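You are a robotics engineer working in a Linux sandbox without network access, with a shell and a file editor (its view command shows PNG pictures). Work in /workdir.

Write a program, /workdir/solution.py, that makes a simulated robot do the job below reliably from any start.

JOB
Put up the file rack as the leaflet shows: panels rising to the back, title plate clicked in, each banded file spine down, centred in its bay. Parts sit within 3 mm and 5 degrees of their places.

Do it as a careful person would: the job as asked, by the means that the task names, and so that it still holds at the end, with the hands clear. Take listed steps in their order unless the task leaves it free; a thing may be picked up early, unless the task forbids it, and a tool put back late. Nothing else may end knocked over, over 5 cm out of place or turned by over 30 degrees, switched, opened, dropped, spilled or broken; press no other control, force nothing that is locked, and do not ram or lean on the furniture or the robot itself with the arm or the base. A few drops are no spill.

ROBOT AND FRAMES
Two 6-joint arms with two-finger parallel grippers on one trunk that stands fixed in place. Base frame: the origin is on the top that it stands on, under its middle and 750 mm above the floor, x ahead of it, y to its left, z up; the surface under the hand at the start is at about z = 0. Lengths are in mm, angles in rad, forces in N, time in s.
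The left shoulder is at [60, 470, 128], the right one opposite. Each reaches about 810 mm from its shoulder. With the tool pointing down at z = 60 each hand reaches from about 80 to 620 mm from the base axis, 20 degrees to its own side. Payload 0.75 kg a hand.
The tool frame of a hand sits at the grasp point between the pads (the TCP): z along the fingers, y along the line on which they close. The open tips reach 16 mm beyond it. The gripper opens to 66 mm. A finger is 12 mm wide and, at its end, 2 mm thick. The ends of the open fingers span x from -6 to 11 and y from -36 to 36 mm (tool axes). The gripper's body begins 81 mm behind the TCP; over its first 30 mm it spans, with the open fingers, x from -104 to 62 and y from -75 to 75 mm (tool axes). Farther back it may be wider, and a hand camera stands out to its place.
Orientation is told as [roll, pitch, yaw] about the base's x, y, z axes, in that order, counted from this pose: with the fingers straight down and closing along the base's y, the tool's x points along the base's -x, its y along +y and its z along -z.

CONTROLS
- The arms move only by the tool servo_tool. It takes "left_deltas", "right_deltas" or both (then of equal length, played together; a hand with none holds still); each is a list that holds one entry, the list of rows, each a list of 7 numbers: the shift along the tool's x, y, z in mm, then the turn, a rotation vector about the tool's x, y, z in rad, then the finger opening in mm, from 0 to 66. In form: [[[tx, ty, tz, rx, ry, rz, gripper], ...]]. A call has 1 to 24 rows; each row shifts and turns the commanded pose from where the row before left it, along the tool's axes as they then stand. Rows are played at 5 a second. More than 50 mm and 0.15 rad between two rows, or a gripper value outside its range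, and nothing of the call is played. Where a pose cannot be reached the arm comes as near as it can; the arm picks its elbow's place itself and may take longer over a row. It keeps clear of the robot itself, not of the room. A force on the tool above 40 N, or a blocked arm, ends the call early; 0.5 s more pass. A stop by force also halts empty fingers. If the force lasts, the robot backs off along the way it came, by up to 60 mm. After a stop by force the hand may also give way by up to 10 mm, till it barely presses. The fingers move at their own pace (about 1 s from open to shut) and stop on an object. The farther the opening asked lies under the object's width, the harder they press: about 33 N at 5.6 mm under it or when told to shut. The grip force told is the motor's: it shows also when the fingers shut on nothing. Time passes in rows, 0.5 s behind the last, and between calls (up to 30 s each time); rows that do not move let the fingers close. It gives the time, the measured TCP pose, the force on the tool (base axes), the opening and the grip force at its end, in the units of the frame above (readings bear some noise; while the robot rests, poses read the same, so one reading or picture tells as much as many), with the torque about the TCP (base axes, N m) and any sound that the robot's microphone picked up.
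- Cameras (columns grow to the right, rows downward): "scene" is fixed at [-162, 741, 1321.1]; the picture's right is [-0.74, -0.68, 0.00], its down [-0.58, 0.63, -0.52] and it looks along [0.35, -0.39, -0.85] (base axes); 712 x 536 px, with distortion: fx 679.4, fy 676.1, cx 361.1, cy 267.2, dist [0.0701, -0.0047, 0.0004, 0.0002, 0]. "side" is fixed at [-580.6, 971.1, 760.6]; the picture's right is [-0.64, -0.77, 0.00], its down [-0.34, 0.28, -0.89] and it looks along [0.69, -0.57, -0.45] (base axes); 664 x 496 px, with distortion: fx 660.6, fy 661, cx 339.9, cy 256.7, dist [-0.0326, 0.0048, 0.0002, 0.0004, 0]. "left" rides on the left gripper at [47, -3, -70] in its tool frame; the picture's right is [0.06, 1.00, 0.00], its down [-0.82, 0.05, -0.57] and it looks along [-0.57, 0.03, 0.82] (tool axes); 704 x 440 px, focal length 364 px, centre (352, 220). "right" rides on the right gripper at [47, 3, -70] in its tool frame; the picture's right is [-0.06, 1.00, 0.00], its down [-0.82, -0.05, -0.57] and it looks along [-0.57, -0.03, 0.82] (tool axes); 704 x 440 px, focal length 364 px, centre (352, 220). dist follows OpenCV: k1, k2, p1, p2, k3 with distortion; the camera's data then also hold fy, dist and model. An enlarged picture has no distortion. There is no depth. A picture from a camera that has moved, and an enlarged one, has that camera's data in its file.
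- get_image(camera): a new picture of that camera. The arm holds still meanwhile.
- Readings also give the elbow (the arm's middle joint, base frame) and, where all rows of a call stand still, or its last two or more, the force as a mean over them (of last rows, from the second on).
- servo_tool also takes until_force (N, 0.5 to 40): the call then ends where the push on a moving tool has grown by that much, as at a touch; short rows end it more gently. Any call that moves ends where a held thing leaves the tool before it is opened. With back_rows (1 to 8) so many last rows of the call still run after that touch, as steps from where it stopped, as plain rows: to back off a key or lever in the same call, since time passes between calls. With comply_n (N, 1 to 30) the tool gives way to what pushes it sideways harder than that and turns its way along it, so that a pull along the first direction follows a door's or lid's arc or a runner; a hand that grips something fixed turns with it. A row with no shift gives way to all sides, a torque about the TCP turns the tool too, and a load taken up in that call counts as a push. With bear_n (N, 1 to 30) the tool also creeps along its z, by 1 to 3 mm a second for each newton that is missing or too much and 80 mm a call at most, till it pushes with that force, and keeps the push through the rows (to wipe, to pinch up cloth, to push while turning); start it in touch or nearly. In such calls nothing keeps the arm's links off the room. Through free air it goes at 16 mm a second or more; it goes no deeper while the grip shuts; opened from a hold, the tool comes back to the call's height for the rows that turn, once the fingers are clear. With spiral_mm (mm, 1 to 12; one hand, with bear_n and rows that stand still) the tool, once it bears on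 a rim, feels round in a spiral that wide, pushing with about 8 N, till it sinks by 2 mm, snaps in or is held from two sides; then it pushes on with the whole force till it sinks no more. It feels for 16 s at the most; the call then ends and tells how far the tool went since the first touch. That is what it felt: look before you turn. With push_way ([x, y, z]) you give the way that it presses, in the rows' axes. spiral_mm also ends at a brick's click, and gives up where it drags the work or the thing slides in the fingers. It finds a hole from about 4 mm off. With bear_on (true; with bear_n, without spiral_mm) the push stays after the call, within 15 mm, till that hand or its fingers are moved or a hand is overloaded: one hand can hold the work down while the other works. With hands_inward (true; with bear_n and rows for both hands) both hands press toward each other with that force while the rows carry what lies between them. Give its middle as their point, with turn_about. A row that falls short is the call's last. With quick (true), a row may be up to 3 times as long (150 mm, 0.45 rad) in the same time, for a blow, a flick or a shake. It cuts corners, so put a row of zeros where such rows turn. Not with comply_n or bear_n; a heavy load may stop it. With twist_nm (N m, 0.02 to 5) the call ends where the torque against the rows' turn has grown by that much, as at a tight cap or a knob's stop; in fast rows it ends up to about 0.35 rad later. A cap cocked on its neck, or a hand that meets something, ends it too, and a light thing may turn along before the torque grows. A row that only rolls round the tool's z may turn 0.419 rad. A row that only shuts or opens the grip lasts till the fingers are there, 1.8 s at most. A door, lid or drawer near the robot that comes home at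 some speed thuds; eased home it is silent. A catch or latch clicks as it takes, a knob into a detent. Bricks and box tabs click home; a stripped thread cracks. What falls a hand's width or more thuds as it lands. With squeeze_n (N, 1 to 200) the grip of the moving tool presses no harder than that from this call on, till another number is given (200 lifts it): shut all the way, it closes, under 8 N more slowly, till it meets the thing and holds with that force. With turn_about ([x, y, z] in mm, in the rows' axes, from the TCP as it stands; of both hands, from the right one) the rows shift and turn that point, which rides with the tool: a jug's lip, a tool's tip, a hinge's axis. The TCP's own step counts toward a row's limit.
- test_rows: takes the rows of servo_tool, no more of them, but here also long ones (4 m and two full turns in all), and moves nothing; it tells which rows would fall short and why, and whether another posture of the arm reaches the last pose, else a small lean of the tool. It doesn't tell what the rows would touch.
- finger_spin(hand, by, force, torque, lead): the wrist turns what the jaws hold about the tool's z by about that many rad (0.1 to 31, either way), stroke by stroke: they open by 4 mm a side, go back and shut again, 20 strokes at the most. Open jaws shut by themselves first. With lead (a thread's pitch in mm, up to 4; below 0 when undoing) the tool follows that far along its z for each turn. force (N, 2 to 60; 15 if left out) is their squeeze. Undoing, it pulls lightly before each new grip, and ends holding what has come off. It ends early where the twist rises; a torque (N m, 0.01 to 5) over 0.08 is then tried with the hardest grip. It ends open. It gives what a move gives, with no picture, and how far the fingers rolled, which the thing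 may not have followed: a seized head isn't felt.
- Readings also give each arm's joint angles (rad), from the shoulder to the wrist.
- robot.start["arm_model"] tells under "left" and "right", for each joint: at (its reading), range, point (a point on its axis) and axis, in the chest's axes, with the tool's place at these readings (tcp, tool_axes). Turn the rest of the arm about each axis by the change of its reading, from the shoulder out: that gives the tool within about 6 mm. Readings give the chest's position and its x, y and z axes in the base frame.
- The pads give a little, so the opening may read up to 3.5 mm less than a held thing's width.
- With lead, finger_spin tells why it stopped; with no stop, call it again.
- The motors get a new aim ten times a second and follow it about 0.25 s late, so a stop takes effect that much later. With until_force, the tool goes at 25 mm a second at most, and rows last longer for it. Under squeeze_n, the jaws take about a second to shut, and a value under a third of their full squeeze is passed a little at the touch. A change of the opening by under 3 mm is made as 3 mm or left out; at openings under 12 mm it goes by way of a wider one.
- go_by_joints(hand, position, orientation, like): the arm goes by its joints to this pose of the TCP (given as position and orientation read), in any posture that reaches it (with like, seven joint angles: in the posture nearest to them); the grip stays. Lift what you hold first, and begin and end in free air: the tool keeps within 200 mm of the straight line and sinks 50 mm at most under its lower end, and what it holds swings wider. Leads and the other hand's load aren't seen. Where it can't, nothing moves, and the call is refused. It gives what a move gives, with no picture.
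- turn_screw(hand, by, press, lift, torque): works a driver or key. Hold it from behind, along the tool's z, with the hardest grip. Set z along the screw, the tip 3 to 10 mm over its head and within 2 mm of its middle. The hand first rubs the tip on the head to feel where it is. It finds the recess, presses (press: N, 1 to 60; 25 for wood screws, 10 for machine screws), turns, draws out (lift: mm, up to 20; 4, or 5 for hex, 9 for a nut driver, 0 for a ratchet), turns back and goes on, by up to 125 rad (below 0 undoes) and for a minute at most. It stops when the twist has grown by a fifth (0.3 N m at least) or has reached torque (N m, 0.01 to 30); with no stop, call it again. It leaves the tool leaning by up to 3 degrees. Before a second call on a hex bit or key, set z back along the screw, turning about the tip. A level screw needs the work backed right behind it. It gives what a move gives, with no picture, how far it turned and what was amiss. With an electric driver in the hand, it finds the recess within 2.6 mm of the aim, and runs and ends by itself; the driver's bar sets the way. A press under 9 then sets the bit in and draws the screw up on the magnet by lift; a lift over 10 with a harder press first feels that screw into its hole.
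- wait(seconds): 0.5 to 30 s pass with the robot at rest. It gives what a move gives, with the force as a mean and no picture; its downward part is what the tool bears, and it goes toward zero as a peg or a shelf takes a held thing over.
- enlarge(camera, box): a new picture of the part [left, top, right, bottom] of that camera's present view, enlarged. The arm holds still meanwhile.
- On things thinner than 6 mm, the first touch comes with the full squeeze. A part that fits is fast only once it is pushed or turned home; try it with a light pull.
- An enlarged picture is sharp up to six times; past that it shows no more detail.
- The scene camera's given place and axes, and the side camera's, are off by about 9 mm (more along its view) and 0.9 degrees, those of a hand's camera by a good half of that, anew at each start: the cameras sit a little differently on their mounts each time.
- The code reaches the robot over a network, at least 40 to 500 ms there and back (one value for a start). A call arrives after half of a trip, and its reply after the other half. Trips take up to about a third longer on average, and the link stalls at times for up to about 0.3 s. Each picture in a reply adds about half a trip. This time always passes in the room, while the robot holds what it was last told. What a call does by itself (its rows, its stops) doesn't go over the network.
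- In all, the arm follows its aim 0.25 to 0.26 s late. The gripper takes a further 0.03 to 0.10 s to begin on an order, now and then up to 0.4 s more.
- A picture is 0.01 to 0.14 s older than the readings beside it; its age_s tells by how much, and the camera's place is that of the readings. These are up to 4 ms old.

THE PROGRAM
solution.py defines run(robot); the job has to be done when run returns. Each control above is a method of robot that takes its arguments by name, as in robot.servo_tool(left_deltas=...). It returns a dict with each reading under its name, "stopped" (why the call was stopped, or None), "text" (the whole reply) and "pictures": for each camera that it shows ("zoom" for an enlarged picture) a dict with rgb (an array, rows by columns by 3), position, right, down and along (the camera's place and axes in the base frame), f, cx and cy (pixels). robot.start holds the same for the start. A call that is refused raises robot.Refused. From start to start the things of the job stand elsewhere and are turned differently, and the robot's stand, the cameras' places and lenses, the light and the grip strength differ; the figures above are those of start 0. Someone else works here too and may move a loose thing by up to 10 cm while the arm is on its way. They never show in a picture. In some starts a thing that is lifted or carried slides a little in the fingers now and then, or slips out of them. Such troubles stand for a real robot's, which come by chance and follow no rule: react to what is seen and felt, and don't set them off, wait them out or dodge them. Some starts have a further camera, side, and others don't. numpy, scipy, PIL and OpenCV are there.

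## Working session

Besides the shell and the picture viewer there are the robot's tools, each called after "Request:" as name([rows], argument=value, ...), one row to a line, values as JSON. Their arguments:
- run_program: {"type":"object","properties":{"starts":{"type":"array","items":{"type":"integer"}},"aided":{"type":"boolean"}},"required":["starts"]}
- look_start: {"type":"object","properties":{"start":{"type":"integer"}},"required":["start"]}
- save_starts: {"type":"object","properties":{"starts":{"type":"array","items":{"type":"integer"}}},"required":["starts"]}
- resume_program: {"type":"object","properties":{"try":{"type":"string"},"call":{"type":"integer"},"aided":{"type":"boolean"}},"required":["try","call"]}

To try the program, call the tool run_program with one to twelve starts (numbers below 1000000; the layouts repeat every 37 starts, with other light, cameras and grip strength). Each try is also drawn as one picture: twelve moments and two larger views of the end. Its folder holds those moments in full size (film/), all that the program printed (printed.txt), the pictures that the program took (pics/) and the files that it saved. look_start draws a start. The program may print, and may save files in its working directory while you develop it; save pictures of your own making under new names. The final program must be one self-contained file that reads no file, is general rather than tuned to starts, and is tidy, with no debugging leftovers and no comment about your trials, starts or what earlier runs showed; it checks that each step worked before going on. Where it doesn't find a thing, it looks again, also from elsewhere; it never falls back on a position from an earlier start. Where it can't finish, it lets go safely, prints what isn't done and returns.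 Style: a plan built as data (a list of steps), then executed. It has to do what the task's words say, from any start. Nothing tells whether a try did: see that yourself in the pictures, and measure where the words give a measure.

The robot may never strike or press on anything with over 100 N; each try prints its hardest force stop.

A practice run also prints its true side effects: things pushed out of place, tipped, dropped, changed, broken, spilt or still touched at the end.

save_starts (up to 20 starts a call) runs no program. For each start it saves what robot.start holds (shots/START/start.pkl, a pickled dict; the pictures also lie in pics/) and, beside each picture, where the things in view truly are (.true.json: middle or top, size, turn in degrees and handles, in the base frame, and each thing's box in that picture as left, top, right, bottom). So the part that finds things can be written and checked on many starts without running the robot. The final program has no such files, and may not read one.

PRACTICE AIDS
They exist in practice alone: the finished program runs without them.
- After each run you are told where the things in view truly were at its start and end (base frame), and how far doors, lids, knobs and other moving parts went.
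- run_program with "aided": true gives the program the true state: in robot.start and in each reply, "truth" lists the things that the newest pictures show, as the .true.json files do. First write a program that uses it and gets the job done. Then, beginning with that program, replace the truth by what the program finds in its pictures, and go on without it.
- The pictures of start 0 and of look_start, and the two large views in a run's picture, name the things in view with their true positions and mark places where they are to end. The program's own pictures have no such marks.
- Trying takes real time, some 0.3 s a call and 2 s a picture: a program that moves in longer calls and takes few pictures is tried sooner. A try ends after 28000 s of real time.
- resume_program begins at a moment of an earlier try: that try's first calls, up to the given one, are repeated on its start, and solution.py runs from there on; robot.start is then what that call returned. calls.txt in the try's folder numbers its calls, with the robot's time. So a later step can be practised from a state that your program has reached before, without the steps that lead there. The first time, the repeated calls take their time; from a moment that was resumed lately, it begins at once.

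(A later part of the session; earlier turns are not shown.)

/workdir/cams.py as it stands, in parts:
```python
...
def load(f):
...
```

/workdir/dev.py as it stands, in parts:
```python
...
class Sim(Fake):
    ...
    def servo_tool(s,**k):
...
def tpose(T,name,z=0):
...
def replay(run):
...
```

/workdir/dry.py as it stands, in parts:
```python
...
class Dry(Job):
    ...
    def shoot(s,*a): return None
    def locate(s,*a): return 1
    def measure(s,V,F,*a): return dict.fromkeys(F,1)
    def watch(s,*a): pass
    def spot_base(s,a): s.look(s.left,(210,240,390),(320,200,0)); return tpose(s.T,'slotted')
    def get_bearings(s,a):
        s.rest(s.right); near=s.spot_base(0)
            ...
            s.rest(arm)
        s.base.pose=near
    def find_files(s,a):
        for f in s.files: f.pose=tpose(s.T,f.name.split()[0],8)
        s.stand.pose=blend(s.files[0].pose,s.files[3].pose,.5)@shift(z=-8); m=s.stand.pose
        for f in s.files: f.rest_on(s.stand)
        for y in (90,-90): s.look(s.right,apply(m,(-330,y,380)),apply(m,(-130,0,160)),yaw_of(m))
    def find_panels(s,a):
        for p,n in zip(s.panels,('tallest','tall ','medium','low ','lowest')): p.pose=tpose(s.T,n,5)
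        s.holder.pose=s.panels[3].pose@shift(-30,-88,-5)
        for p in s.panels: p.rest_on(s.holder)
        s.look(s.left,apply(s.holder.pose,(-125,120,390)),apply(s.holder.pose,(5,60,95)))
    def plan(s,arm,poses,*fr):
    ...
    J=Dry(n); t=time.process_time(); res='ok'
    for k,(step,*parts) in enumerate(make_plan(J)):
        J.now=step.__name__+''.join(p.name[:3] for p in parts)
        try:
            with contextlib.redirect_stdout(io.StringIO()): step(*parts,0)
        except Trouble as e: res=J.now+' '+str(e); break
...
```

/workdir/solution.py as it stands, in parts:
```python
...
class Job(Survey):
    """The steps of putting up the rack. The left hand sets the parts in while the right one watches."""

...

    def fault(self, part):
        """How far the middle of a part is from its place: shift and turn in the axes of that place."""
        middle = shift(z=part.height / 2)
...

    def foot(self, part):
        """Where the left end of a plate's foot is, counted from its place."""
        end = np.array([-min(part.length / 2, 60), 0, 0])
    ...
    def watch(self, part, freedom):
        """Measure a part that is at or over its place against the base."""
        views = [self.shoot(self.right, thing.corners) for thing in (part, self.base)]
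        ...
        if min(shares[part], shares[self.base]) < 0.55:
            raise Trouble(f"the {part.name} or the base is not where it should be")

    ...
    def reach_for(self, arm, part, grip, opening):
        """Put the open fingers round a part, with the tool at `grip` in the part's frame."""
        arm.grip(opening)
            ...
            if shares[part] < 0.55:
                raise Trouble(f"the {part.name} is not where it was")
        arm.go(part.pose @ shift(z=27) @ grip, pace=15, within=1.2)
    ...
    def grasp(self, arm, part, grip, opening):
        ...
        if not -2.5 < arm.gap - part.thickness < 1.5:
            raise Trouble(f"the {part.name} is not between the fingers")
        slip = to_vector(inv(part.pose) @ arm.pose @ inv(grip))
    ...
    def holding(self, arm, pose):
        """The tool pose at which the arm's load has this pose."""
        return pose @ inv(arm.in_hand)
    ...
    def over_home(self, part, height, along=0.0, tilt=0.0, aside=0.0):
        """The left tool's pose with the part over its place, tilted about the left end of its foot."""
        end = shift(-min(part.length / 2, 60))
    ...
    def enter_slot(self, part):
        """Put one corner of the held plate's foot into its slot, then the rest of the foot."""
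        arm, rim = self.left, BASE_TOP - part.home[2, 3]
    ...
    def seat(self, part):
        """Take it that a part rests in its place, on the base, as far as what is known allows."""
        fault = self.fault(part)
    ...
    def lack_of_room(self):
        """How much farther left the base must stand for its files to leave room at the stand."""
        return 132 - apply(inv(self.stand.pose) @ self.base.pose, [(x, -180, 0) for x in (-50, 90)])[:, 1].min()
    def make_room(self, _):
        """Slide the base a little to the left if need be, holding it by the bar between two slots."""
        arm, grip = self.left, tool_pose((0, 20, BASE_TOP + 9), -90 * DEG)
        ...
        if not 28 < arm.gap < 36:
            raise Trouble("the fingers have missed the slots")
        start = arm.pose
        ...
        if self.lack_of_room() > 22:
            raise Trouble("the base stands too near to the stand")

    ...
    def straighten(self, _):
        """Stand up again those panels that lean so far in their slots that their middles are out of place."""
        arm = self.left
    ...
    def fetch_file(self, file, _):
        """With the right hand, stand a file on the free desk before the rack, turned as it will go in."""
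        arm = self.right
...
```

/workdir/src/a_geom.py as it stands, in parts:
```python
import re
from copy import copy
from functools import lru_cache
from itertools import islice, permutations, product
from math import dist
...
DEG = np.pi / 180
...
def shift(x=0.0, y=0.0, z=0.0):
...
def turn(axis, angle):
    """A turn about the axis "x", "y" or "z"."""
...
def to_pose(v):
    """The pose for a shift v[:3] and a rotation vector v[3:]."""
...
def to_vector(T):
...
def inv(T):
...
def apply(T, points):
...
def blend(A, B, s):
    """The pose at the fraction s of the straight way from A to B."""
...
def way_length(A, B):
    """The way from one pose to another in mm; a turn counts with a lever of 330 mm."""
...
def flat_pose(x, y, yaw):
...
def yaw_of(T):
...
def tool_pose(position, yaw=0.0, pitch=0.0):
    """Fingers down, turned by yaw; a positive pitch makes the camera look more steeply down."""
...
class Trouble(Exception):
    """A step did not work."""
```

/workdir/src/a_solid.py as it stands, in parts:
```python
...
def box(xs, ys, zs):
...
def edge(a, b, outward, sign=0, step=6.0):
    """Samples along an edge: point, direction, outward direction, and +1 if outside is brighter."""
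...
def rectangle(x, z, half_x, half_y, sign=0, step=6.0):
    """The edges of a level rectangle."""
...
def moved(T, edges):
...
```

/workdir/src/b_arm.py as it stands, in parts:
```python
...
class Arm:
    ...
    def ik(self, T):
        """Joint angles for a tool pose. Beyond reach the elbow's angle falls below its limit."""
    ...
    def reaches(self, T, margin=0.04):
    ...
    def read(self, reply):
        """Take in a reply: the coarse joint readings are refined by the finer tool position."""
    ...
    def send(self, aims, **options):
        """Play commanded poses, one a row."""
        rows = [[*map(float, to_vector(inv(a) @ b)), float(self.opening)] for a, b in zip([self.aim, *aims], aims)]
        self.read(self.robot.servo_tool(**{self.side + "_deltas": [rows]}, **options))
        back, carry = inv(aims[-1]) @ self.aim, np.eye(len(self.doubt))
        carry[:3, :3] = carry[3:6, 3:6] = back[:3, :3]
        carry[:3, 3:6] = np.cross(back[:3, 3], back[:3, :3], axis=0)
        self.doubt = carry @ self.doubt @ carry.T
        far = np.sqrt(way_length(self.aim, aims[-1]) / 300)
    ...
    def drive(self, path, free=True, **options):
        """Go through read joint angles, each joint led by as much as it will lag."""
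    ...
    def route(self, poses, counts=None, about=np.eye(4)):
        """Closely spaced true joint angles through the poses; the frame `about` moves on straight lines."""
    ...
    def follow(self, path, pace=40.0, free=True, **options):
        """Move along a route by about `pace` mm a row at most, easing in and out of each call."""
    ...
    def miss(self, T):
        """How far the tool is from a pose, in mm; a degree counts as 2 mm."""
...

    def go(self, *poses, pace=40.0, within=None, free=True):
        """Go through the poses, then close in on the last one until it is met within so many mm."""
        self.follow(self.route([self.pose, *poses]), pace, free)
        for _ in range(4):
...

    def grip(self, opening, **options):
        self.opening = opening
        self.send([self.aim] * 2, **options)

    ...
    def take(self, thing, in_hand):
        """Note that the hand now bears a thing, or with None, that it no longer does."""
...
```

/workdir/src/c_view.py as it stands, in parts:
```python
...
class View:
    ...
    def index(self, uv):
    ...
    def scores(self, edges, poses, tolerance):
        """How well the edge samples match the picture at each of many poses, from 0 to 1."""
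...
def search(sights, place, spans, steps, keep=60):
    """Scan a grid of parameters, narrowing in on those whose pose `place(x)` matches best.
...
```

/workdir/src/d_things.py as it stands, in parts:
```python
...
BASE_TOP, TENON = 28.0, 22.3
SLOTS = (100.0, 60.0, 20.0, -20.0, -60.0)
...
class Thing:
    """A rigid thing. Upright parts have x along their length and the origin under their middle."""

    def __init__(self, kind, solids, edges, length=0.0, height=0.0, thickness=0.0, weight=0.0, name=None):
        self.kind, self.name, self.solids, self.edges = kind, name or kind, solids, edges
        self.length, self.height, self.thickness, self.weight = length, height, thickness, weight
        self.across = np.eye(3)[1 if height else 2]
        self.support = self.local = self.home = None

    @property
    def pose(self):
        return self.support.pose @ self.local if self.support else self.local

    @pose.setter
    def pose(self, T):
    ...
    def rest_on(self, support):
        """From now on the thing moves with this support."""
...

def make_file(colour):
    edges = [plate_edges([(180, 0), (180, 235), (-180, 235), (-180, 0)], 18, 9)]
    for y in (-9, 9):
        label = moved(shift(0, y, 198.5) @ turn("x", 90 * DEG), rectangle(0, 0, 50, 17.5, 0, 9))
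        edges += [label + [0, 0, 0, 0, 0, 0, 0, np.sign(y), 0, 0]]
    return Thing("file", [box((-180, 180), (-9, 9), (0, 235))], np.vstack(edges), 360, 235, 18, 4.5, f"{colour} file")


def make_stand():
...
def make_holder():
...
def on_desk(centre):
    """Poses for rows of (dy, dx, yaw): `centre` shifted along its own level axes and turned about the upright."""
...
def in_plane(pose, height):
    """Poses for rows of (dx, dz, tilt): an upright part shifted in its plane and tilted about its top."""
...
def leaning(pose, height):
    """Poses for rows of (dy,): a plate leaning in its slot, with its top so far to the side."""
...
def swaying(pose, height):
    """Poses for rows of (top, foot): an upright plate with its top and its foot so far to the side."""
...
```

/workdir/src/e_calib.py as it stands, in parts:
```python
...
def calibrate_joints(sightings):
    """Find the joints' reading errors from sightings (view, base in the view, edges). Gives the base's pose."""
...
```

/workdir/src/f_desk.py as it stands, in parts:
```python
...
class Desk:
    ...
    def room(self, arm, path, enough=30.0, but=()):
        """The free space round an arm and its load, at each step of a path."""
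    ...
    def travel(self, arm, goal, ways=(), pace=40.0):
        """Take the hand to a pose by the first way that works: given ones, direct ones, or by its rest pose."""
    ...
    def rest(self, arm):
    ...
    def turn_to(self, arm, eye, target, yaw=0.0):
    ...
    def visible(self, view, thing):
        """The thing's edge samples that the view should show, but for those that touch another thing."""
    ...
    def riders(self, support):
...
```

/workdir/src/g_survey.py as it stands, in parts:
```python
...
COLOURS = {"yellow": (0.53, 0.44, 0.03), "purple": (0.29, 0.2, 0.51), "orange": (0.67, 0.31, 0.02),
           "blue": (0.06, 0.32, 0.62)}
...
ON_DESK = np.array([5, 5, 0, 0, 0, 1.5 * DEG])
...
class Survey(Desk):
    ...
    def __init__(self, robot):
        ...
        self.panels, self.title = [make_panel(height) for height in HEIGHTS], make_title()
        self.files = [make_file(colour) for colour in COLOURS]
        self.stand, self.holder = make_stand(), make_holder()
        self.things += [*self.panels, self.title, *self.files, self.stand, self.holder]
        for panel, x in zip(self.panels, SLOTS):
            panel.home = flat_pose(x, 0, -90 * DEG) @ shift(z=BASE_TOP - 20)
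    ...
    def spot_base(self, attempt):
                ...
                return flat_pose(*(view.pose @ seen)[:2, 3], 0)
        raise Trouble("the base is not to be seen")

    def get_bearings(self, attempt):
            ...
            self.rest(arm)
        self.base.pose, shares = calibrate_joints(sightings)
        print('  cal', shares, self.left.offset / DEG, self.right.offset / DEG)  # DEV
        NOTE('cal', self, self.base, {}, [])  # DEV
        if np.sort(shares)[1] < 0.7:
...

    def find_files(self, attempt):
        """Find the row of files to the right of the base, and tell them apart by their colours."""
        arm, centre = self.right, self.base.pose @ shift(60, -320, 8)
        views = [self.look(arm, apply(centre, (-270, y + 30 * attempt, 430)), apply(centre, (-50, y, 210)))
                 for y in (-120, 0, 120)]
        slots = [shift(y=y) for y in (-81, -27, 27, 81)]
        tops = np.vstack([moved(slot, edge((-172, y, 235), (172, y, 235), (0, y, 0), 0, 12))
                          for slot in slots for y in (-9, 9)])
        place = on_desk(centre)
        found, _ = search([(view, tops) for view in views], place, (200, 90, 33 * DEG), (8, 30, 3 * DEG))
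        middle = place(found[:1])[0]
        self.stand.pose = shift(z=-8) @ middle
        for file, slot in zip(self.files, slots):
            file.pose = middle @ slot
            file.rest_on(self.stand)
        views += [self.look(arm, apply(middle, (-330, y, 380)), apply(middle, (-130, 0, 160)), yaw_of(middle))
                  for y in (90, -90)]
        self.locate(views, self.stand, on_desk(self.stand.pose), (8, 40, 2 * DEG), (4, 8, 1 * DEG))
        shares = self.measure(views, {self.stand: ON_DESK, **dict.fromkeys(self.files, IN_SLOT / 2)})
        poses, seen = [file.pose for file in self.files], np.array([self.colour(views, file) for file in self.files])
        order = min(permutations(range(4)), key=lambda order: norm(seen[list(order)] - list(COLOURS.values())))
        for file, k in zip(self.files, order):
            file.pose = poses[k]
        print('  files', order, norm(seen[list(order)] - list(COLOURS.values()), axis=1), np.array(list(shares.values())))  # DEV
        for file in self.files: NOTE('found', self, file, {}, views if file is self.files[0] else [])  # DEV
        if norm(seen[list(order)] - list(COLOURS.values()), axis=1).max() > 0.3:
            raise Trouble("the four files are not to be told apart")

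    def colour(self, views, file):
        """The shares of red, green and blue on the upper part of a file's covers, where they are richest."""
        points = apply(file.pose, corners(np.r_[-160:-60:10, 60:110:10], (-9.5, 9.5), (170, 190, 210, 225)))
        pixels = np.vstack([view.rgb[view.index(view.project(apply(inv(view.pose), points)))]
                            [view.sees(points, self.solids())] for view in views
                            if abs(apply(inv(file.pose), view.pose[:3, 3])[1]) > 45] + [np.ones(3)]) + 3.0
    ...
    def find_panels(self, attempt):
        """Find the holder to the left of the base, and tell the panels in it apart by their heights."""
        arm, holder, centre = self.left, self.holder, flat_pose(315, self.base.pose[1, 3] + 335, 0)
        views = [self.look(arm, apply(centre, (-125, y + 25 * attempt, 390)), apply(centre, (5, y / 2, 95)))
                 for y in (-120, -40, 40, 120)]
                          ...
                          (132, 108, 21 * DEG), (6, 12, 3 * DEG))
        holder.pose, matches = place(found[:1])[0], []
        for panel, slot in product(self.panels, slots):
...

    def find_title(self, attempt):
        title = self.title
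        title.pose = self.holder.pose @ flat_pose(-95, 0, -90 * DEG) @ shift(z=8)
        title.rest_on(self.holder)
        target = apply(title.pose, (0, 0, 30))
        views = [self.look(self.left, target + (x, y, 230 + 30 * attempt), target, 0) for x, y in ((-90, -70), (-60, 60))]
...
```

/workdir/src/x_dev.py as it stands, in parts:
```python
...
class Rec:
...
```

View /workdir/m.png

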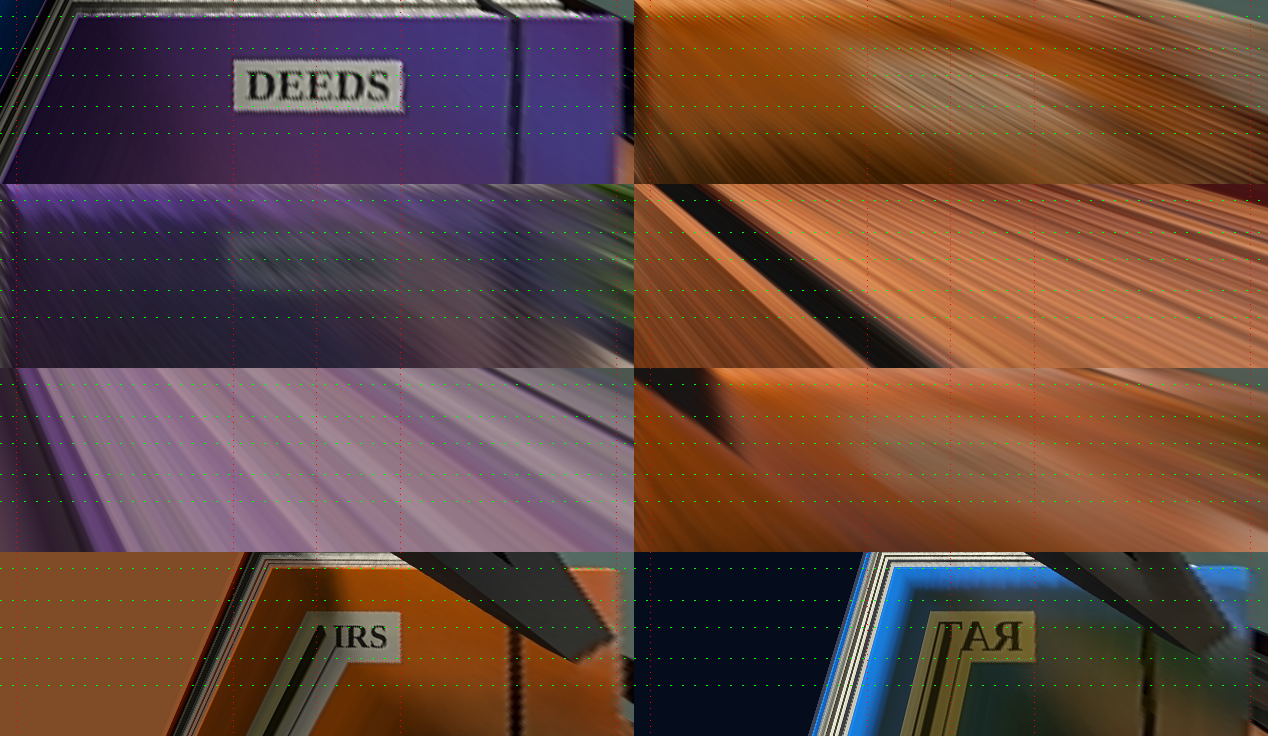

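```bash
cd /workdir && cp -r src src_v4 && python - <<'EOF'
p='src/d_things.py'; s=open(p).read()
s=s.replace('shift(0, y, 198.5) @ turn("x", 90 * DEG), rectangle(0, 0, 50, 17.5, 0, 9))','shift(0, y, 194) @ turn("x", 90 * DEG), rectangle(0, 0, 50, 15, 0, 6))')
s=s.replace("        self.support = self.local = self.home = None\n","        self.support = self.local = self.home = self.source = self.taken_from = None\n")
open(p,'w').write(s)
p='src/a_geom.py'; s=open(p).read()
s=s.replace("from copy import copy\nfrom functools import lru_cache\n","from contextlib import suppress\nfrom copy import copy\nfrom functools import lru_cache, partial\n")
open(p,'w').write(s)
p='src/b_arm.py'; s=open(p).read()
s=s.replace('''    def go(self, *poses, pace=40.0, within=None, free=True):
        """Go through the poses, then close in on the last one until it is met within so many mm."""
        self.follow(self.route([self.pose, *poses]), pace, free)''','''    def go(self, *poses, pace=40.0, within=None, free=True, **options):
        """Go through the poses, then close in on the last one until it is met within so many mm."""
        self.follow(self.route([self.pose, *poses]), pace, free, **options)''')
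s=s.replace('''    def grip(self, opening, **options):
        self.opening = opening
        self.send([self.aim] * 2, **options)''','''    def feel(self, poses):
        """Go through a few poses in touch with something, one a row."""
        self.drive([self.ik(T) - self.offset for T in poses], free=False)

    def grip(self, opening):
        self.opening = opening
        self.send([self.aim] * 2)''')
s=s.replace('''        self.read(self.robot.servo_tool(**{self.side + "_deltas": [rows]}, **options))
''','''        try:
            self.read(self.robot.servo_tool(**{self.side + "_deltas": [rows]}, **options))
        except self.robot.Refused as refusal:
            raise Trouble(f"a move of the {self.side} arm was refused: {refusal}") from None
''')
open(p,'w').write(s)

p='src/g_survey.py'; s=open(p).read()
old=s[s.index('    def find_files('):s.index('    def colour(')]
new='''    def find_files(self, attempt):
        """Find the row of files to the right of the base, and tell them apart by their colours."""
        arm, stand, files = self.right, self.stand, self.riders(self.stand)
        known = stand.pose is not None
        centre = stand.pose if known else self.base.pose @ shift(60, -320)
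        slots = [file.local for file in files] if known else [shift(0, y, 8) for y in (-81, -27, 27, 81)]
        views = [self.look(arm, apply(centre, (-270, y + 30 * attempt, 440)), apply(centre, (-50, y, 220)))
                 for y in (-120, 0, 120)]
        tops = [moved(slot, edge((-172, y, 235), (172, y, 235), (0, y, 0), 0, 12)) for slot in slots for y in (-9, 9)]
        place = on_desk(centre)
        found, _ = search([(view, np.vstack(tops)) for view in views], place, (200, 90, 33 * DEG), (8, 30, 3 * DEG))
        stand.pose = place(found[:1])[0]
        for file, slot in zip(files, slots):
            file.local = slot
        try:
            views += [self.look(arm, apply(stand.pose, (-330, y, 390)), apply(stand.pose, (-130, 0, 170)),
                                yaw_of(stand.pose)) for y in (110, -110)]
            self.locate(views, stand, on_desk(stand.pose), (8, 48, 2 * DEG), (4, 8, 1 * DEG))
            shares = self.measure(views, {stand: ON_DESK, **dict.fromkeys(files, IN_SLOT / 2)})
            seen = [(file.local, self.colour(views, file)) for file in files]
            errors, seen = min((([dist(file.colour, colour) for file, (_, colour) in zip(files, order)], order)
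                                for order in permutations(seen)), key=lambda choice: norm(choice[0]))
            print('  files', np.array(errors), np.array(list(shares.values())))  # DEV
            if max(errors) > 0.3 or min(shares[file] for file in files) < 0.5:
                raise Trouble("the files in the stand are not to be made out")
        except Trouble:
            stand.pose = centre if known else None
            raise
        for file, (slot, _) in zip(files, seen):
            file.local = slot
        for file in files: NOTE('found', self, file, {}, views if file is files[0] else [])  # DEV

'''
s=s.replace(old,new)
s=s.replace('''        arm, holder, centre = self.left, self.holder, flat_pose(315, self.base.pose[1, 3] + 335, 0)
''','''        arm, holder, centre = self.left, self.holder, flat_pose(315, self.base.pose[1, 3] + 325, 0)
        panels = [panel for panel in self.panels if panel.support is holder]
''')
old=s[s.index('        holder.pose, matches = place(found[:1])[0], []'):s.index('    def find_title(')]
new='''        holder.pose, scores, leans = place(found[:1])[0], {}, {}
        for panel, (k, slot) in product(panels, enumerate(slots)):
            top = panel.edges[panel.edges[:, 2] > panel.height - 40]
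            found, score = search([(view, top) for view in views], swaying(holder.pose @ slot, panel.height),
                                  (14, 0), (1, 1))
            scores[panel, k], leans[panel, k] = score[0], swaying(slot, panel.height)(found[:1])[0]
        order = max(permutations(range(5), len(panels)), key=lambda order: sum(map(scores.get, zip(panels, order))))
        for panel, k in zip(panels, order):
            panel.local = leans[panel, k]
        shares = self.measure(views, {holder: ON_DESK, **dict.fromkeys(panels, IN_SLOT / 2)})
        print('  panels', order, np.array(list(shares.values())))  # DEV
        for part in panels: NOTE('found', self, part, {}, views if part is panels[0] else [])  # DEV
        if min(shares.values()) < 0.6:
            raise Trouble("the panels in the holder are not to be made out")

'''
s=s.replace(old,new)
s=s.replace('''        title.pose = self.holder.pose @ flat_pose(-95, 0, -90 * DEG) @ shift(z=8)
        title.rest_on(self.holder)
''','''        title.local = flat_pose(-95, 0, -90 * DEG) @ shift(z=8)
''').replace('''    def find_title(self, attempt):
''','''    def find_title(self, attempt):
        """Find the title plate, which stands in the holder before the panels."""
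''')
s=s.replace('''        for panel, x in zip(self.panels, SLOTS):''','''        for part in [*self.panels, self.title, *self.files]:
            part.support = part.source = self.stand if part.kind == "file" else self.holder
        for panel, x in zip(self.panels, SLOTS):''')
s=s.replace("self.files = [make_file(colour) for colour in COLOURS]","self.files = [make_file(*colour) for colour in COLOURS.items()]")
open(p,'w').write(s)

p='src/d_things.py'; s=open(p).read()
s=s.replace("def make_file(colour):","def make_file(name, colour):")
s=s.replace('''    return Thing("file", [box((-180, 180), (-9, 9), (0, 235))], np.vstack(edges), 360, 235, 18, 4.5, f"{colour} file")''','''    return Thing("file", [box((-180, 180), (-9, 9), (0, 235))], np.vstack(edges), 360, 235, 18, 4.5,
                 f"{name} file", colour)''')
s=s.replace("weight=0.0, name=None):","weight=0.0,\n                 name=None, colour=None):").replace("        self.kind, self.name, self.solids, self.edges = kind, name or kind, solids, edges\n","        self.kind, self.name, self.colour, self.solids, self.edges = kind, name or kind, colour, solids, edges\n")
s=s.replace('''        return self.support.pose @ self.local if self.support else self.local
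''','''        if self.support is None or self.local is None:
            return self.local
        return None if self.support.pose is None else self.support.pose @ self.local
''')
open(p,'w').write(s)
EOF
cat > src/h_job.py <<'EOF'


# ---------------------------------------------------------------- the job

# What the right camera watches: its place and its aim, counted from the base, and its yaw in degrees.
POSTS = {"panel": ((-210, -130, 340), (30, 0, 60), 20), "title": ((-240, -150, 220), (-104, 0, 35), 45),
         "lean": ((40, -190, 380), (40, 0, 90), 90), "file": ((-250, -110, 330), (0, -10, 120), 10)}
STANDING = np.array([4, 4, 0.1, 0.4 * DEG, 0.02 * DEG, 1 * DEG])
WIGGLE = (1, 2, 3, 4, 2, 0, -1, -2, -3, -4, -2, 0)


class Job(Survey):
    """The steps of putting up the rack. The left hand sets the parts in while the right one watches."""

    # ---- measuring

    def fault(self, part):
        """How far the middle of a part is from its place: shift and turn in the axes of that place."""
        middle = shift(z=part.height / 2)
        return to_vector(inv(self.base.pose @ part.home @ middle) @ part.pose @ middle)

    def foot(self, part):
        """Where the left end of a plate's foot is, counted from its place."""
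        end = np.array([-min(part.length / 2, 60), 0, 0])
        return apply(inv(self.base.pose @ part.home) @ part.pose, end) - end

    def sits(self, plate):
        fault = self.fault(plate)
        return abs(fault[[0, 2]]).max() < 3.5 and abs(fault[1]) < 5 and norm(fault[3:]) < 4.5 * DEG

    def rack(self):
        return {self.base: ON_DESK, **dict.fromkeys(self.riders(self.base), SETTLED)}

    def take_post(self, kind):
        """Bring the right camera to where it sees a part go in, and see where the base stands now."""
        eye, target, yaw = POSTS[kind]
        for _ in range(3):
            self.turn_to(self.right, apply(self.base.pose, eye), apply(self.base.pose, target), yaw * DEG)
            if self.right.opening < 66:
                self.right.grip(66)
            view, before = self.shoot(self.right), self.base.pose
            shares = self.measure([view], self.rack())
            NOTE('post', self, self.base, shares, [view] if shares[self.base] < 0.75 else [])  # DEV
            if shares[self.base] > 0.75:
                return
            self.locate([view], self.base, on_desk(before), (112, 112, 32 * DEG), (8, 8, 4 * DEG))
            shares = self.measure([view], self.rack())
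            NOTE('POST', self, self.base, shares, [view])  # DEV
            if shares[self.base] < 0.5:
                self.base.pose, eye = before, np.add(eye, (-20, 40, 50))
            elif way_length(before, self.base.pose) < 15:
                return
        raise Trouble("the base is not to be seen")

    def watch(self, part, freedom, spans=(12, 8, 6 * DEG)):
        """Measure a part that is at or over its place against the base."""
        views = [self.shoot(self.right, thing.corners) for thing in (part, self.base)]
        if part.support is not self.base:
            self.locate(views, part, in_plane(part.pose, part.height), spans, (4, 4, 2 * DEG))
        elif part.kind == "panel":
            self.locate(views[:1], part, leaning(self.base.pose @ part.home, part.height), (8,), (2,))
        shares = self.measure(views, {**self.rack(), part: freedom})
        NOTE('watch', self, part, shares, views)  # DEV
        if shares[part] < 0.6 or shares[self.base] < 0.5:
            raise Trouble(f"the {part.name} or the base is not where it should be")

    def seat(self, part):
        """Take it that a part rests in its place, on the base, as far as what is known allows."""
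        fault = self.fault(part)
        part.pose = self.base.pose @ part.home @ (flat_pose(*fault[[0, 1, 5]]) if part.kind == "file" else np.eye(4))
        part.rest_on(self.base)

    def check_plate(self, plate):
        self.seat(plate)
        self.watch(plate, SETTLED + [1, 0, 3, 0, 1 * DEG, 0])
        if not self.sits(plate):
            raise Trouble(f"the {plate.name} does not sit in its slot")

    # ---- looking again

    def seek_at_home(self, part, _):
        part.rest_on(None)
        part.pose = self.base.pose @ part.home
        self.take_post(part.kind)
        self.watch(part, IN_HAND * [1, 2, 1, 3, 1, 1], (24, 20, 12 * DEG))
        part.rest_on(self.base)

    def seek_at_source(self, part, attempt):
        part.rest_on(part.source)
        part.local = part.taken_from if part.taken_from is not None else part.local
        if part.kind == "file":
            self.find_files(attempt)
        else:
            self.find_panels(attempt)
            self.find_title(attempt)
        self.fence(attempt)

    def seek_on_desk(self, file, attempt):
        file.rest_on(None)
        file.pose = self.spot()
        views = [self.look(self.left, apply(file.pose, (x, y + 20 * attempt, 430)), apply(file.pose, (0, 0, 200)),
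                           -90 * DEG) for x, y in ((260, -60), (200, -160))]
        self.locate(views, file, on_desk(file.pose), (120, 120, 30 * DEG), (6, 12, 3 * DEG))
        shares = self.measure(views, {file: STANDING})
        NOTE('desk', self, file, shares, views)  # DEV
        if shares[file] < 0.6:
            raise Trouble(f"the {file.name} does not stand before the rack")

    def seek(self, part, attempt):
        """Look for a part that no hand holds at each place where it may stand, the nearest one first."""
        places = {self.seek_at_home: self.base.pose @ part.home, self.seek_at_source: part.source.pose}
        if part.kind == "file":
            places[self.seek_on_desk] = self.spot()
        last, support = part.pose, part.support
        self.rest(self.left)
        for look in sorted(places, key=lambda look: dist(places[look][:2, 3], last[:2, 3])):
            with suppress(Trouble):
                return look(part, attempt - 1)
        part.rest_on(support)
        part.pose = last
        raise Trouble(f"the {part.name} is not to be found")

    # ---- handling

    def reach_for(self, arm, part, grip, opening):
        """Put the open fingers round a part, with the tool at `grip` in the part's frame."""
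        arm.grip(opening)
        self.travel(arm, part.pose @ shift(z=45) @ grip)
        if part.support is not self.base:
            view = self.shoot(arm)
            self.locate([view], part, on_desk(part.pose), (12, 0, 3 * DEG), (2, 1, 1 * DEG))
            row = [file for file in self.riders(self.stand) if len(self.visible(view, file)) > 40]
            shares = self.measure([view], dict.fromkeys([part, *row], IN_SLOT * [1, 1, 1, 0.3, 1, 1]))
            NOTE('hover %s' % np.array(list(shares.values())), self, part, shares, [view])  # DEV
            if shares[part] < 0.7 or (part.support is self.stand and min(shares.values()) < 0.3):
                raise Trouble(f"the {part.name} is not where it was")
        arm.go(part.pose @ shift(z=27) @ grip, pace=15, within=1.2)
        arm.go(part.pose @ grip, pace=15, within=1.2)

    def grasp(self, arm, part, grip, opening):
        self.reach_for(arm, part, grip, opening)
        arm.grip(0)
        if not -2.5 < arm.gap - part.thickness < 1.5:
            self.release(arm, opening)
            raise Trouble(f"the {part.name} is not between the fingers")
        if part.support is part.source:
            part.taken_from = part.local
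        slip = to_vector(inv(part.pose) @ arm.pose @ inv(grip))
        part.rest_on(None)
        arm.take(part, inv(to_pose(slip * [1, 0, 1, 0, 1, 0]) @ grip))

    def holding(self, arm, pose):
        """The tool pose at which the arm's load has this pose."""
        return pose @ inv(arm.in_hand)

    def lift(self, arm, height, pace):
        arm.go(self.holding(arm, arm.load.pose @ shift(z=height)), pace=pace)

    def release(self, arm, *openings):
        arm.take(None, None)
        for opening in openings:
            arm.grip(opening)
        arm.go(shift(z=50) @ arm.pose, pace=15)

    def over_home(self, part, height, along=0.0, tilt=0.0, aside=0.0):
        """The left tool's pose with the part over its place, tilted about the left end of its foot."""
        end = shift(-min(part.length / 2, 60))
        return self.holding(self.left, self.base.pose @ part.home @ shift(along, aside, height)
                            @ end @ turn("y", -tilt * DEG) @ inv(end))

    def enter_slot(self, plate):
        """Put one corner of the held plate's foot into its slot, then the rest of the foot."""
        arm, rim = self.left, BASE_TOP - plate.home[2, 3]
        for _ in range(3):
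            arm.go(self.over_home(plate, rim + 16, 4, 4), pace=12)
            self.watch(plate, IN_HAND)
            arm.go(self.over_home(plate, rim + 3, 4, 4), pace=10, within=0.6)
            c0 = self.foot(plate)  # DEV
            arm.go(self.over_home(plate, rim - 5, 4, 4), pace=8, free=False)
            c1 = self.foot(plate)  # DEV
            if self.foot(plate)[2] > rim - 2.5:
                arm.feel([self.over_home(plate, rim - 5, 4, 4, aside) for aside in WIGGLE])
            print('    enter', c0, c1, self.foot(plate))  # DEV
            if self.foot(plate)[2] < rim - 2.5:
                arm.go(*(self.over_home(plate, rim - depth, along, tilt)
                         for depth, along, tilt in ((5, -2.5, 4), (6, -2.5, 2), (9, -1, 0))), pace=5, free=False)
                return
        raise Trouble(f"the {plate.name} does not find its slot")

    def press_home(self, tool_at):
        """Press ever harder, the left tool going to `tool_at(depth)`, until a click is heard."""
        for depth in range(4, 25, 4):
            if not self.left.clicked:
                self.left.go(tool_at(depth), pace=8, free=False)
                print('    press', depth, self.left.pose[2, 3].round(1), self.left.force)  # DEV
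        self.left.go(self.left.pose, free=False)

    # ---- the base

    def lack_of_room(self):
        """How much farther left the base must stand for its files to leave room at the stand."""
        return 132 - apply(inv(self.stand.pose) @ self.base.pose, [(x, -180, 0) for x in (-50, 90)])[:, 1].min()

    def make_room(self, attempt):
        """Slide the base a little to the left if need be, holding it by the bar between two slots."""
        arm, grip = self.left, tool_pose((0, 20, BASE_TOP + 9), -90 * DEG)
        if attempt:
            self.rest(arm)
            self.take_post("panel")
        way = min(self.lack_of_room(), self.first_place[1, 3] + 42 - self.base.pose[1, 3])
        if way < 8:
            return
        self.rest(self.right)
        arm.grip(38)
        self.travel(arm, shift(z=35) @ self.base.pose @ grip)
        view = self.shoot(arm)
        shares = self.measure([view], {self.base: ON_DESK})
        NOTE('room', self, self.base, shares, [view])  # DEV
        if shares[self.base] < 0.7:
            raise Trouble("the base is not where it was")
        goal = self.base.pose @ grip
        arm.go(shift(z=11) @ goal, pace=10, within=0.7)
        arm.go(shift(z=-2) @ goal, pace=6, free=False)
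        print('    room', way, (arm.pose - goal)[:3, 3])  # DEV
        if (arm.pose - goal)[2, 3] > 3:
            arm.feel([shift(x, 0, -2) @ goal for x in WIGGLE])
        arm.grip(0)
        if not 28 < arm.gap < 36:
            raise Trouble("the fingers have missed the slots")
        start = arm.pose
        arm.go(shift(y=way) @ start, pace=10, free=False)
        arm.go(shift(y=2 * way - (arm.pose - start)[1, 3]) @ start, pace=10, free=False)
        print('    room', arm.gap, (arm.pose - start)[:3, 3])  # DEV
        self.base.pose = shift(*(arm.pose - start)[:2, 3]) @ self.base.pose
        arm.go(arm.pose, free=False)
        self.release(arm, 38)
        self.rest(arm)
        self.take_post("panel")
        if self.lack_of_room() > 22:
            raise Trouble("the base stands too near to the stand")

    # ---- the plates

    def plate_grip(self, plate):
        if plate is self.title:
            return tool_pose((0, 0, plate.height + 3))
        return tool_pose((-35, 0, plate.height - 7), 0, (-20 if self.base.pose[1, 3] < 60 else -10) * DEG)

    def put_plate(self, plate, attempt):
        """Take a panel or the title plate from where it stands and set it into its slot."""
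        arm = self.left
        if attempt and not arm.load:
            self.seek(plate, attempt)
            if self.sits(plate):
                return self.check_plate(plate)
        if not arm.load:
            in_holder = plate.support is self.holder
            self.grasp(arm, plate, self.plate_grip(plate), 24 if plate is self.title else 34)
            self.lift(arm, 25, 10)
            if in_holder and plate is not self.title:
                self.lift(arm, 140, 30)
        self.take_post(plate.kind)
        hover = self.over_home(plate, 45)
        if arm.miss(hover) > 60:
            self.travel(arm, hover, [[shift(-30, 100, 120) @ hover, shift(-10, 30, 70) @ hover]] * (plate.height > 50))
        self.enter_slot(plate)
        if plate is self.title:
            arm.clicked = False
            self.press_home(lambda depth: self.over_home(plate, -depth))
            self.release(arm, 16)
        else:
            arm.go(self.over_home(plate, -3), pace=8, free=False)
            print('    in', self.foot(plate))  # DEV
            self.release(arm, 10, 24)
        self.check_plate(plate)

    def click_title(self, _):
        """If the title plate has not clicked in yet, press it home with the shut fingertips."""
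        arm, title = self.left, self.title
        if arm.clicked:
            return
        self.take_post("title")
        self.check_plate(title)
        top = tool_pose(apply(title.pose, (0, 0, title.height + 16)), yaw_of(self.base.pose) - 45 * DEG)
        arm.grip(0)
        self.travel(arm, shift(z=25) @ top)
        arm.go(shift(z=3) @ top, pace=10, within=0.6)
        self.press_home(lambda depth: shift(z=-depth) @ top)
        self.release(arm)
        self.check_plate(title)
        if not arm.clicked and self.fault(title)[2] > 1.2:
            raise Trouble("the title plate does not click in")

    def straighten(self, _):
        """Stand up again those panels that lean so far in their slots that their middles are out of place."""
        arm = self.left
        self.travel(arm, self.base.pose @ tool_pose((-20, 200, 300), -90 * DEG, -20 * DEG))
        self.take_post("lean")
        for panel in self.panels[:2]:
            for _ in range(6):
                self.check_plate(panel)
                if abs(self.fault(panel)[1]) < 1.8:
                    break
                self.seat(panel)
                self.reach_for(arm, panel, shift(z=5) @ self.plate_grip(panel), 26)
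                arm.grip(0)
                self.release(arm, 10, 22)
                self.travel(arm, self.base.pose @ tool_pose((20, 200, 300), -90 * DEG, -20 * DEG))

    # ---- the files

    def spot(self):
        """The free place on the desk, before the rack, where a file changes hands."""
        return flat_pose(112, self.base.pose[1, 3] / 2 + 20, 90 * DEG)

    def fetch_file(self, file, attempt):
        """With the right hand, stand a file on the free desk before the rack, turned as it will go in."""
        arm, spot = self.right, self.spot()
        self.rest(self.left)
        if attempt and not arm.load:
            self.seek(file, attempt)
            if file.support is not self.stand:
                return self.rest(arm)
        if not arm.load:
            self.grasp(arm, file, tool_pose((0, 0, file.height - 6), 0, -35 * DEG), 33)
            lifted = [self.holding(arm, file.pose @ shift(x, 0, z)) for x, z in ((-5, 15), (-40, 60))]
            arm.go(lifted[0], pace=10)
            arm.go(lifted[1], pace=20)
        start = self.stand.pose @ file.taken_from
        y, between = apply(start, (-200, 0, 0))[1], (apply(start, (-200, 0, 0))[1] + spot[1, 3]) / 2
        high = [start @ shift(-70, 0, 170), start @ shift(-100, 0, 275),
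                flat_pose(200, y, yaw_of(start) / 2 + 45 * DEG) @ shift(z=280),
                flat_pose(115, between, 90 * DEG) @ shift(z=200)]
        low = [start @ shift(-170, 0, 65), flat_pose(70, y - 30, 30 * DEG) @ shift(z=70),
               flat_pose(95, between, 65 * DEG) @ shift(z=70)]
        ways = [high, low] if way_length(file.pose, start) < 150 else []
        self.travel(arm, self.holding(arm, spot @ shift(z=30)),
                    [[self.holding(arm, pose) for pose in way] for way in ways], 30)
        arm.go(self.holding(arm, spot @ shift(z=10)), pace=12, within=1.5)
        arm.go(self.holding(arm, spot @ shift(z=-6)), pace=8, free=False)
        print('    stand', fv(to_vector(inv(spot) @ file.pose)))  # DEV
        file.pose = flat_pose(*file.pose[:2, 3], yaw_of(file.pose))
        self.release(arm, 60)
        self.rest(arm)

    def put_file(self, file, attempt):
        """With the left hand, take a file from the desk and stand it in the middle of its bay."""
        arm = self.left
        if attempt and not arm.load:
            self.seek(file, attempt)
        if not arm.load:
            opening = 27 if file.support is self.base else 60
            self.grasp(arm, file, tool_pose((0, 0, file.height - 6), np.pi, -35 * DEG), opening)
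            self.lift(arm, 20, 10)
        height = max(panel.height for panel in self.panels if abs(panel.home[0, 3] - file.home[0, 3]) < 30)
        if abs(self.fault(file)[1]) > 12 or self.fault(file)[2] > height - 30:
            along = min(range(0, 300, 20), key=lambda along: not arm.reaches(self.over_home(file, height, along), 0.1))
            hover = self.over_home(file, height, along)
            self.travel(arm, hover, [[shift(0, along, height + 30) @ arm.pose, shift(-80, 0, 20) @ hover]], 30)
            self.take_post("file")
            self.watch(file, IN_HAND)
            arm.go(self.over_home(file, height - 10, along), pace=10, within=1.5)
            arm.go(self.over_home(file, height - 60, along), self.over_home(file, 14, 10), pace=18)
        else:
            self.take_post("file")
        self.watch(file, IN_HAND)
        for _ in range(4):
            arm.go(self.over_home(file, 5), pace=8, within=0.6)
            arm.go(self.over_home(file, -4), pace=6, free=False)
            print('    down', fv(self.fault(file)))  # DEV
            if self.off_centre(file) < 1.1:
                break
        self.release(arm, 27)
        if self.off_centre(file) > 1.8 + 0.4 * attempt:
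            raise Trouble(f"the {file.name} does not stand in the middle of its bay")
        self.right.grip(0); NOTE('shut', self, file, {}, [self.shoot(self.right, t.corners) for t in (file, self.base)]); self.right.grip(66)  # DEV

    def off_centre(self, file):
        """Measure how far a file that stands in its bay is from the middle of it."""
        self.seat(file)
        self.watch(file, STANDING)
        return dist(file.local[:2, 3], file.home[:2, 3])

    # ---- ending, and getting out of trouble

    def clear_hands(self, _):
        self.rest(self.left)
        self.rest(self.right)

    def recover(self):
        """See what each hand still holds, and draw it up a little if it is close to something."""
        for arm in (self.left, self.right):
            with suppress(Trouble):
                arm.grip(arm.opening)
            if arm.load and abs(arm.gap - arm.load.thickness) > 3:
                arm.take(None, None)
            with suppress(Trouble):
                if not arm.load and arm.opening < 12:
                    arm.grip(min(arm.gap + 12, 66))
                if self.room(arm, [arm.angles + arm.offset])[0] < 15:
                    arm.go(shift(z=40) @ arm.pose, pace=15, free=False)
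            if arm.load:
                arm.load.rest_on(None)

    def give_up(self):
        """Put down what the hands hold, where it came from if there is a way there, and clear them."""
        for arm in (self.left, self.right):
            if part := arm.load:
                with suppress(Trouble):
                    place = (self.spot() if arm is self.left and part.kind == "file"
                             else part.source.pose @ part.taken_from)
                    self.travel(arm, self.holding(arm, shift(z=55) @ place), pace=20)
                with suppress(Trouble):
                    arm.go(shift(z=-part.pose[2, 3]) @ arm.pose, pace=6, free=False, until_force=12)
                with suppress(Trouble):
                    self.release(arm, part.thickness + 12)
            with suppress(Trouble):
                self.rest(arm)


def make_plan(job):
    """The steps in the leaflet's order: what is to be done, and the action that takes the attempt's number."""
    plan = [("find the base", job.get_bearings), ("find the files", job.find_files),
            ("find the panels", job.find_panels), ("find the title plate", job.find_title),
            ("mark off the rest of the desk", job.fence), ("make room for the files", job.make_room)]
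    plan += [(f"put in the {plate.name}", partial(job.put_plate, plate)) for plate in [*job.panels, job.title]]
    plan += [("click the title plate in", job.click_title), ("straighten the panels", job.straighten)]
    for file in job.files:
        plan += [(f"fetch the {file.name}", partial(job.fetch_file, file)),
                 (f"put in the {file.name}", partial(job.put_file, file))]
    return plan + [("clear the hands", job.clear_hands)]


def carry_out(job, name, action, attempts=4):
    for attempt in range(attempts):
        print('==', name, attempt, job.robot.n, job.left.reply['time'], round(time.process_time()))  # DEV
        try:
            action(attempt)
            return True
        except Trouble as trouble:
            print(f"Could not {name}: {trouble}.")
            job.recover()
    return False


def run(robot):
    robot = Rec(robot)  # DEV
    job = Job(robot)
    plan = make_plan(job)
    for k, (name, action) in enumerate(plan):
        if not carry_out(job, name, action):
            job.give_up()
            print("Not done:", "; ".join(name for name, _ in plan[k:]))
            return
    print("The rack is put up.")
EOF
python - <<'EOF'
p='/workdir/src/g_survey.py'; s=open(p).read()
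s=s.replace('''        self.base.pose, shares = calibrate_joints(sightings)
''','''        self.base.pose, shares = calibrate_joints(sightings)
        self.first_place = self.base.pose
''').replace("        self.stand, self.holder = make_stand(), make_holder()\n","        self.stand, self.holder, self.first_place = make_stand(), make_holder(), None\n")
open(p,'w').write(s)
p='/workdir/src/x_dev.py'; s=open(p).read()
s+='''
_run=run
def run(robot):
    import sys,traceback
    out=sys.stdout; sys.stdout=open('dev.txt','w',buffering=1)
    try: _run(robot)
    except Exception: traceback.print_exc(file=sys.stdout); print('Could not: CRASH')
    finally:
        sys.stdout=out; pickle.dump(KEEP,open('keep.pkl','wb'))
        print(''.join([l[:130].rstrip()+'\\n' for l in open('dev.txt') if l.startswith(('Could','The rack'))][:7]))
'''
open(p,'w').write(s)
p='/workdir/dry.py'; s=open(p).read()
s=s.replace("        s.base.pose=near\n","        s.base.pose=s.first_place=near\n")
s=s.replace('''        for f in s.files: f.pose=tpose(s.T,f.name.split()[0],8)
        s.stand.pose=blend(s.files[0].pose,s.files[3].pose,.5)@shift(z=-8); m=s.stand.pose
        for f in s.files: f.rest_on(s.stand)
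''','''        P=[tpose(s.T,f.name.split()[0],8) for f in s.files]
        s.stand.pose=m=blend(P[0],P[3],.5)@shift(z=-8)
        for f,p in zip(s.files,P): f.pose=p
''').replace("(90,-90): s.look(s.right,apply(m,(-330,y,380)),apply(m,(-130,0,160))","(110,-110): s.look(s.right,apply(m,(-330,y,390)),apply(m,(-130,0,170))")
s=s.replace('''        for p,n in zip(s.panels,('tallest','tall ','medium','low ','lowest')): p.pose=tpose(s.T,n,5)
        s.holder.pose=s.panels[3].pose@shift(-30,-88,-5)
        for p in s.panels: p.rest_on(s.holder)
''','''        s.holder.pose=tpose(s.T,'low ')@shift(-30,-88)
        for p,n in zip(s.panels,('tallest','tall ','medium','low ','lowest')): p.pose=tpose(s.T,n,5)
''')
s=s.replace("    def watch(s,*a): pass\n","    def watch(s,*a): pass\n    def visible(s,*a): return []\n")
s=s.replace('''for k,(step,*parts) in enumerate(make_plan(J)):
        J.now=step.__name__+''.join(p.name[:3] for p in parts)''','''for J.now,step in make_plan(J):''').replace("step(*parts,0)","step(0)")
open(p,'w').write(s)
EOF
export OMP_NUM_THREADS=1; cat > t9.py <<'EOF'
from dev import *
import sys
for s in sys.argv[1:]:
    J=replay(s); J.get_bearings(0); J.find_files(0); J.find_panels(0); J.find_title(0)
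EOF
python t9.py 023_start26 023_start11 > o0.txt 2>&1 & python dry.py 11 20 2>&1 | tail -8; wait; cat o0.txt | cut -c1-150
```

```text
11 ok ['fetch the yellow file:rx3', 'fetch the yellow file:rx3', 'fetch the yellow file:rx0', 'fetch the yellow file:rx2', 'fetch the yellow file:rx3'] cpu 45 rows 2512
20 ok [] cpu 51 rows 2543
  cal [1.   0.95 0.98 0.98 0.94 0.96 0.97 0.99 1.   0.97] [ 0.41 -0.23  0.01 -2.2  -0.23 -2.18] [-0.1  -0.18  0.2  -0.69  1.15 -0.49]
  cal base err [-1.  -2.7]
  files [0.02 0.15 0.01 0.05] [0.   0.86 0.93 0.91 0.89]
  found yellow err [-3.2 -1.  -0.5] t0
  found purple err [-3.1 -0.1 -0.4] t0
  found orange err [-2.6 -0.8 -0.7] t0
  found blue f err [-3.4 -0.2 -0. ] t0
  panels (2, 3, 0, 4, 1) [0.89 0.88 0.89 0.92 0.84 0.94]
  found 170 mm err [ 0.6 -0.6 -0.1] t4
  found 150 mm err [ 0.8 -0.2  0.2] t0
  found 130 mm err [ 0.1 -0.1  0.2] t0
  found 110 mm err [ 1.2 -0.3 -0. ] t0
  found 90 mm  err [ 0.4 -0.2  0.2] t0
  found title  sh 0.00/0.95 err [ 1.2  0.2 -0.2] t0
  cal [1.   1.   0.99 1.   0.97 0.97 0.99 0.98 0.99 0.98] [ 0.16 -0.15  0.21  0.23  0.11  1.87] [-0.07 -0.49  0.24  0.44 -0.45 -4.03]
  cal base err [0.3 1.4]
  files [0.09 0.05 0.01 0.15] [0.   0.79 0.86 0.88 0.93]
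  found yellow err [-2.6 -0.2 -0.2] t0
  found purple err [-1.8 -0.2 -0.5] t0
  found orange err [-2.  -0.1 -0.4] t0
  found blue f err [-2.2 -0.3 -0.3] t0
  panels (2, 3, 0, 4, 1) [0.91 0.97 0.93 0.96 0.93 0.97]
  found 170 mm err [-1.2  0.1 -0.1] t4
  found 150 mm err [-1.4  0.7  0.2] t0
  found 130 mm err [-1.1  0.4  0.2] t0
  found 110 mm err [-1.5  0.8  0. ] t0
  found 90 mm  err [-1.1  0.5  0.2] t0
  found title  sh 0.00/0.94 err [-0.4 -0.9 -0.7] t0
```

```bash
cd /workdir && cat src/[a-x]*.py > solution.py; python -c "import solution"
```

```text
(no output)
```

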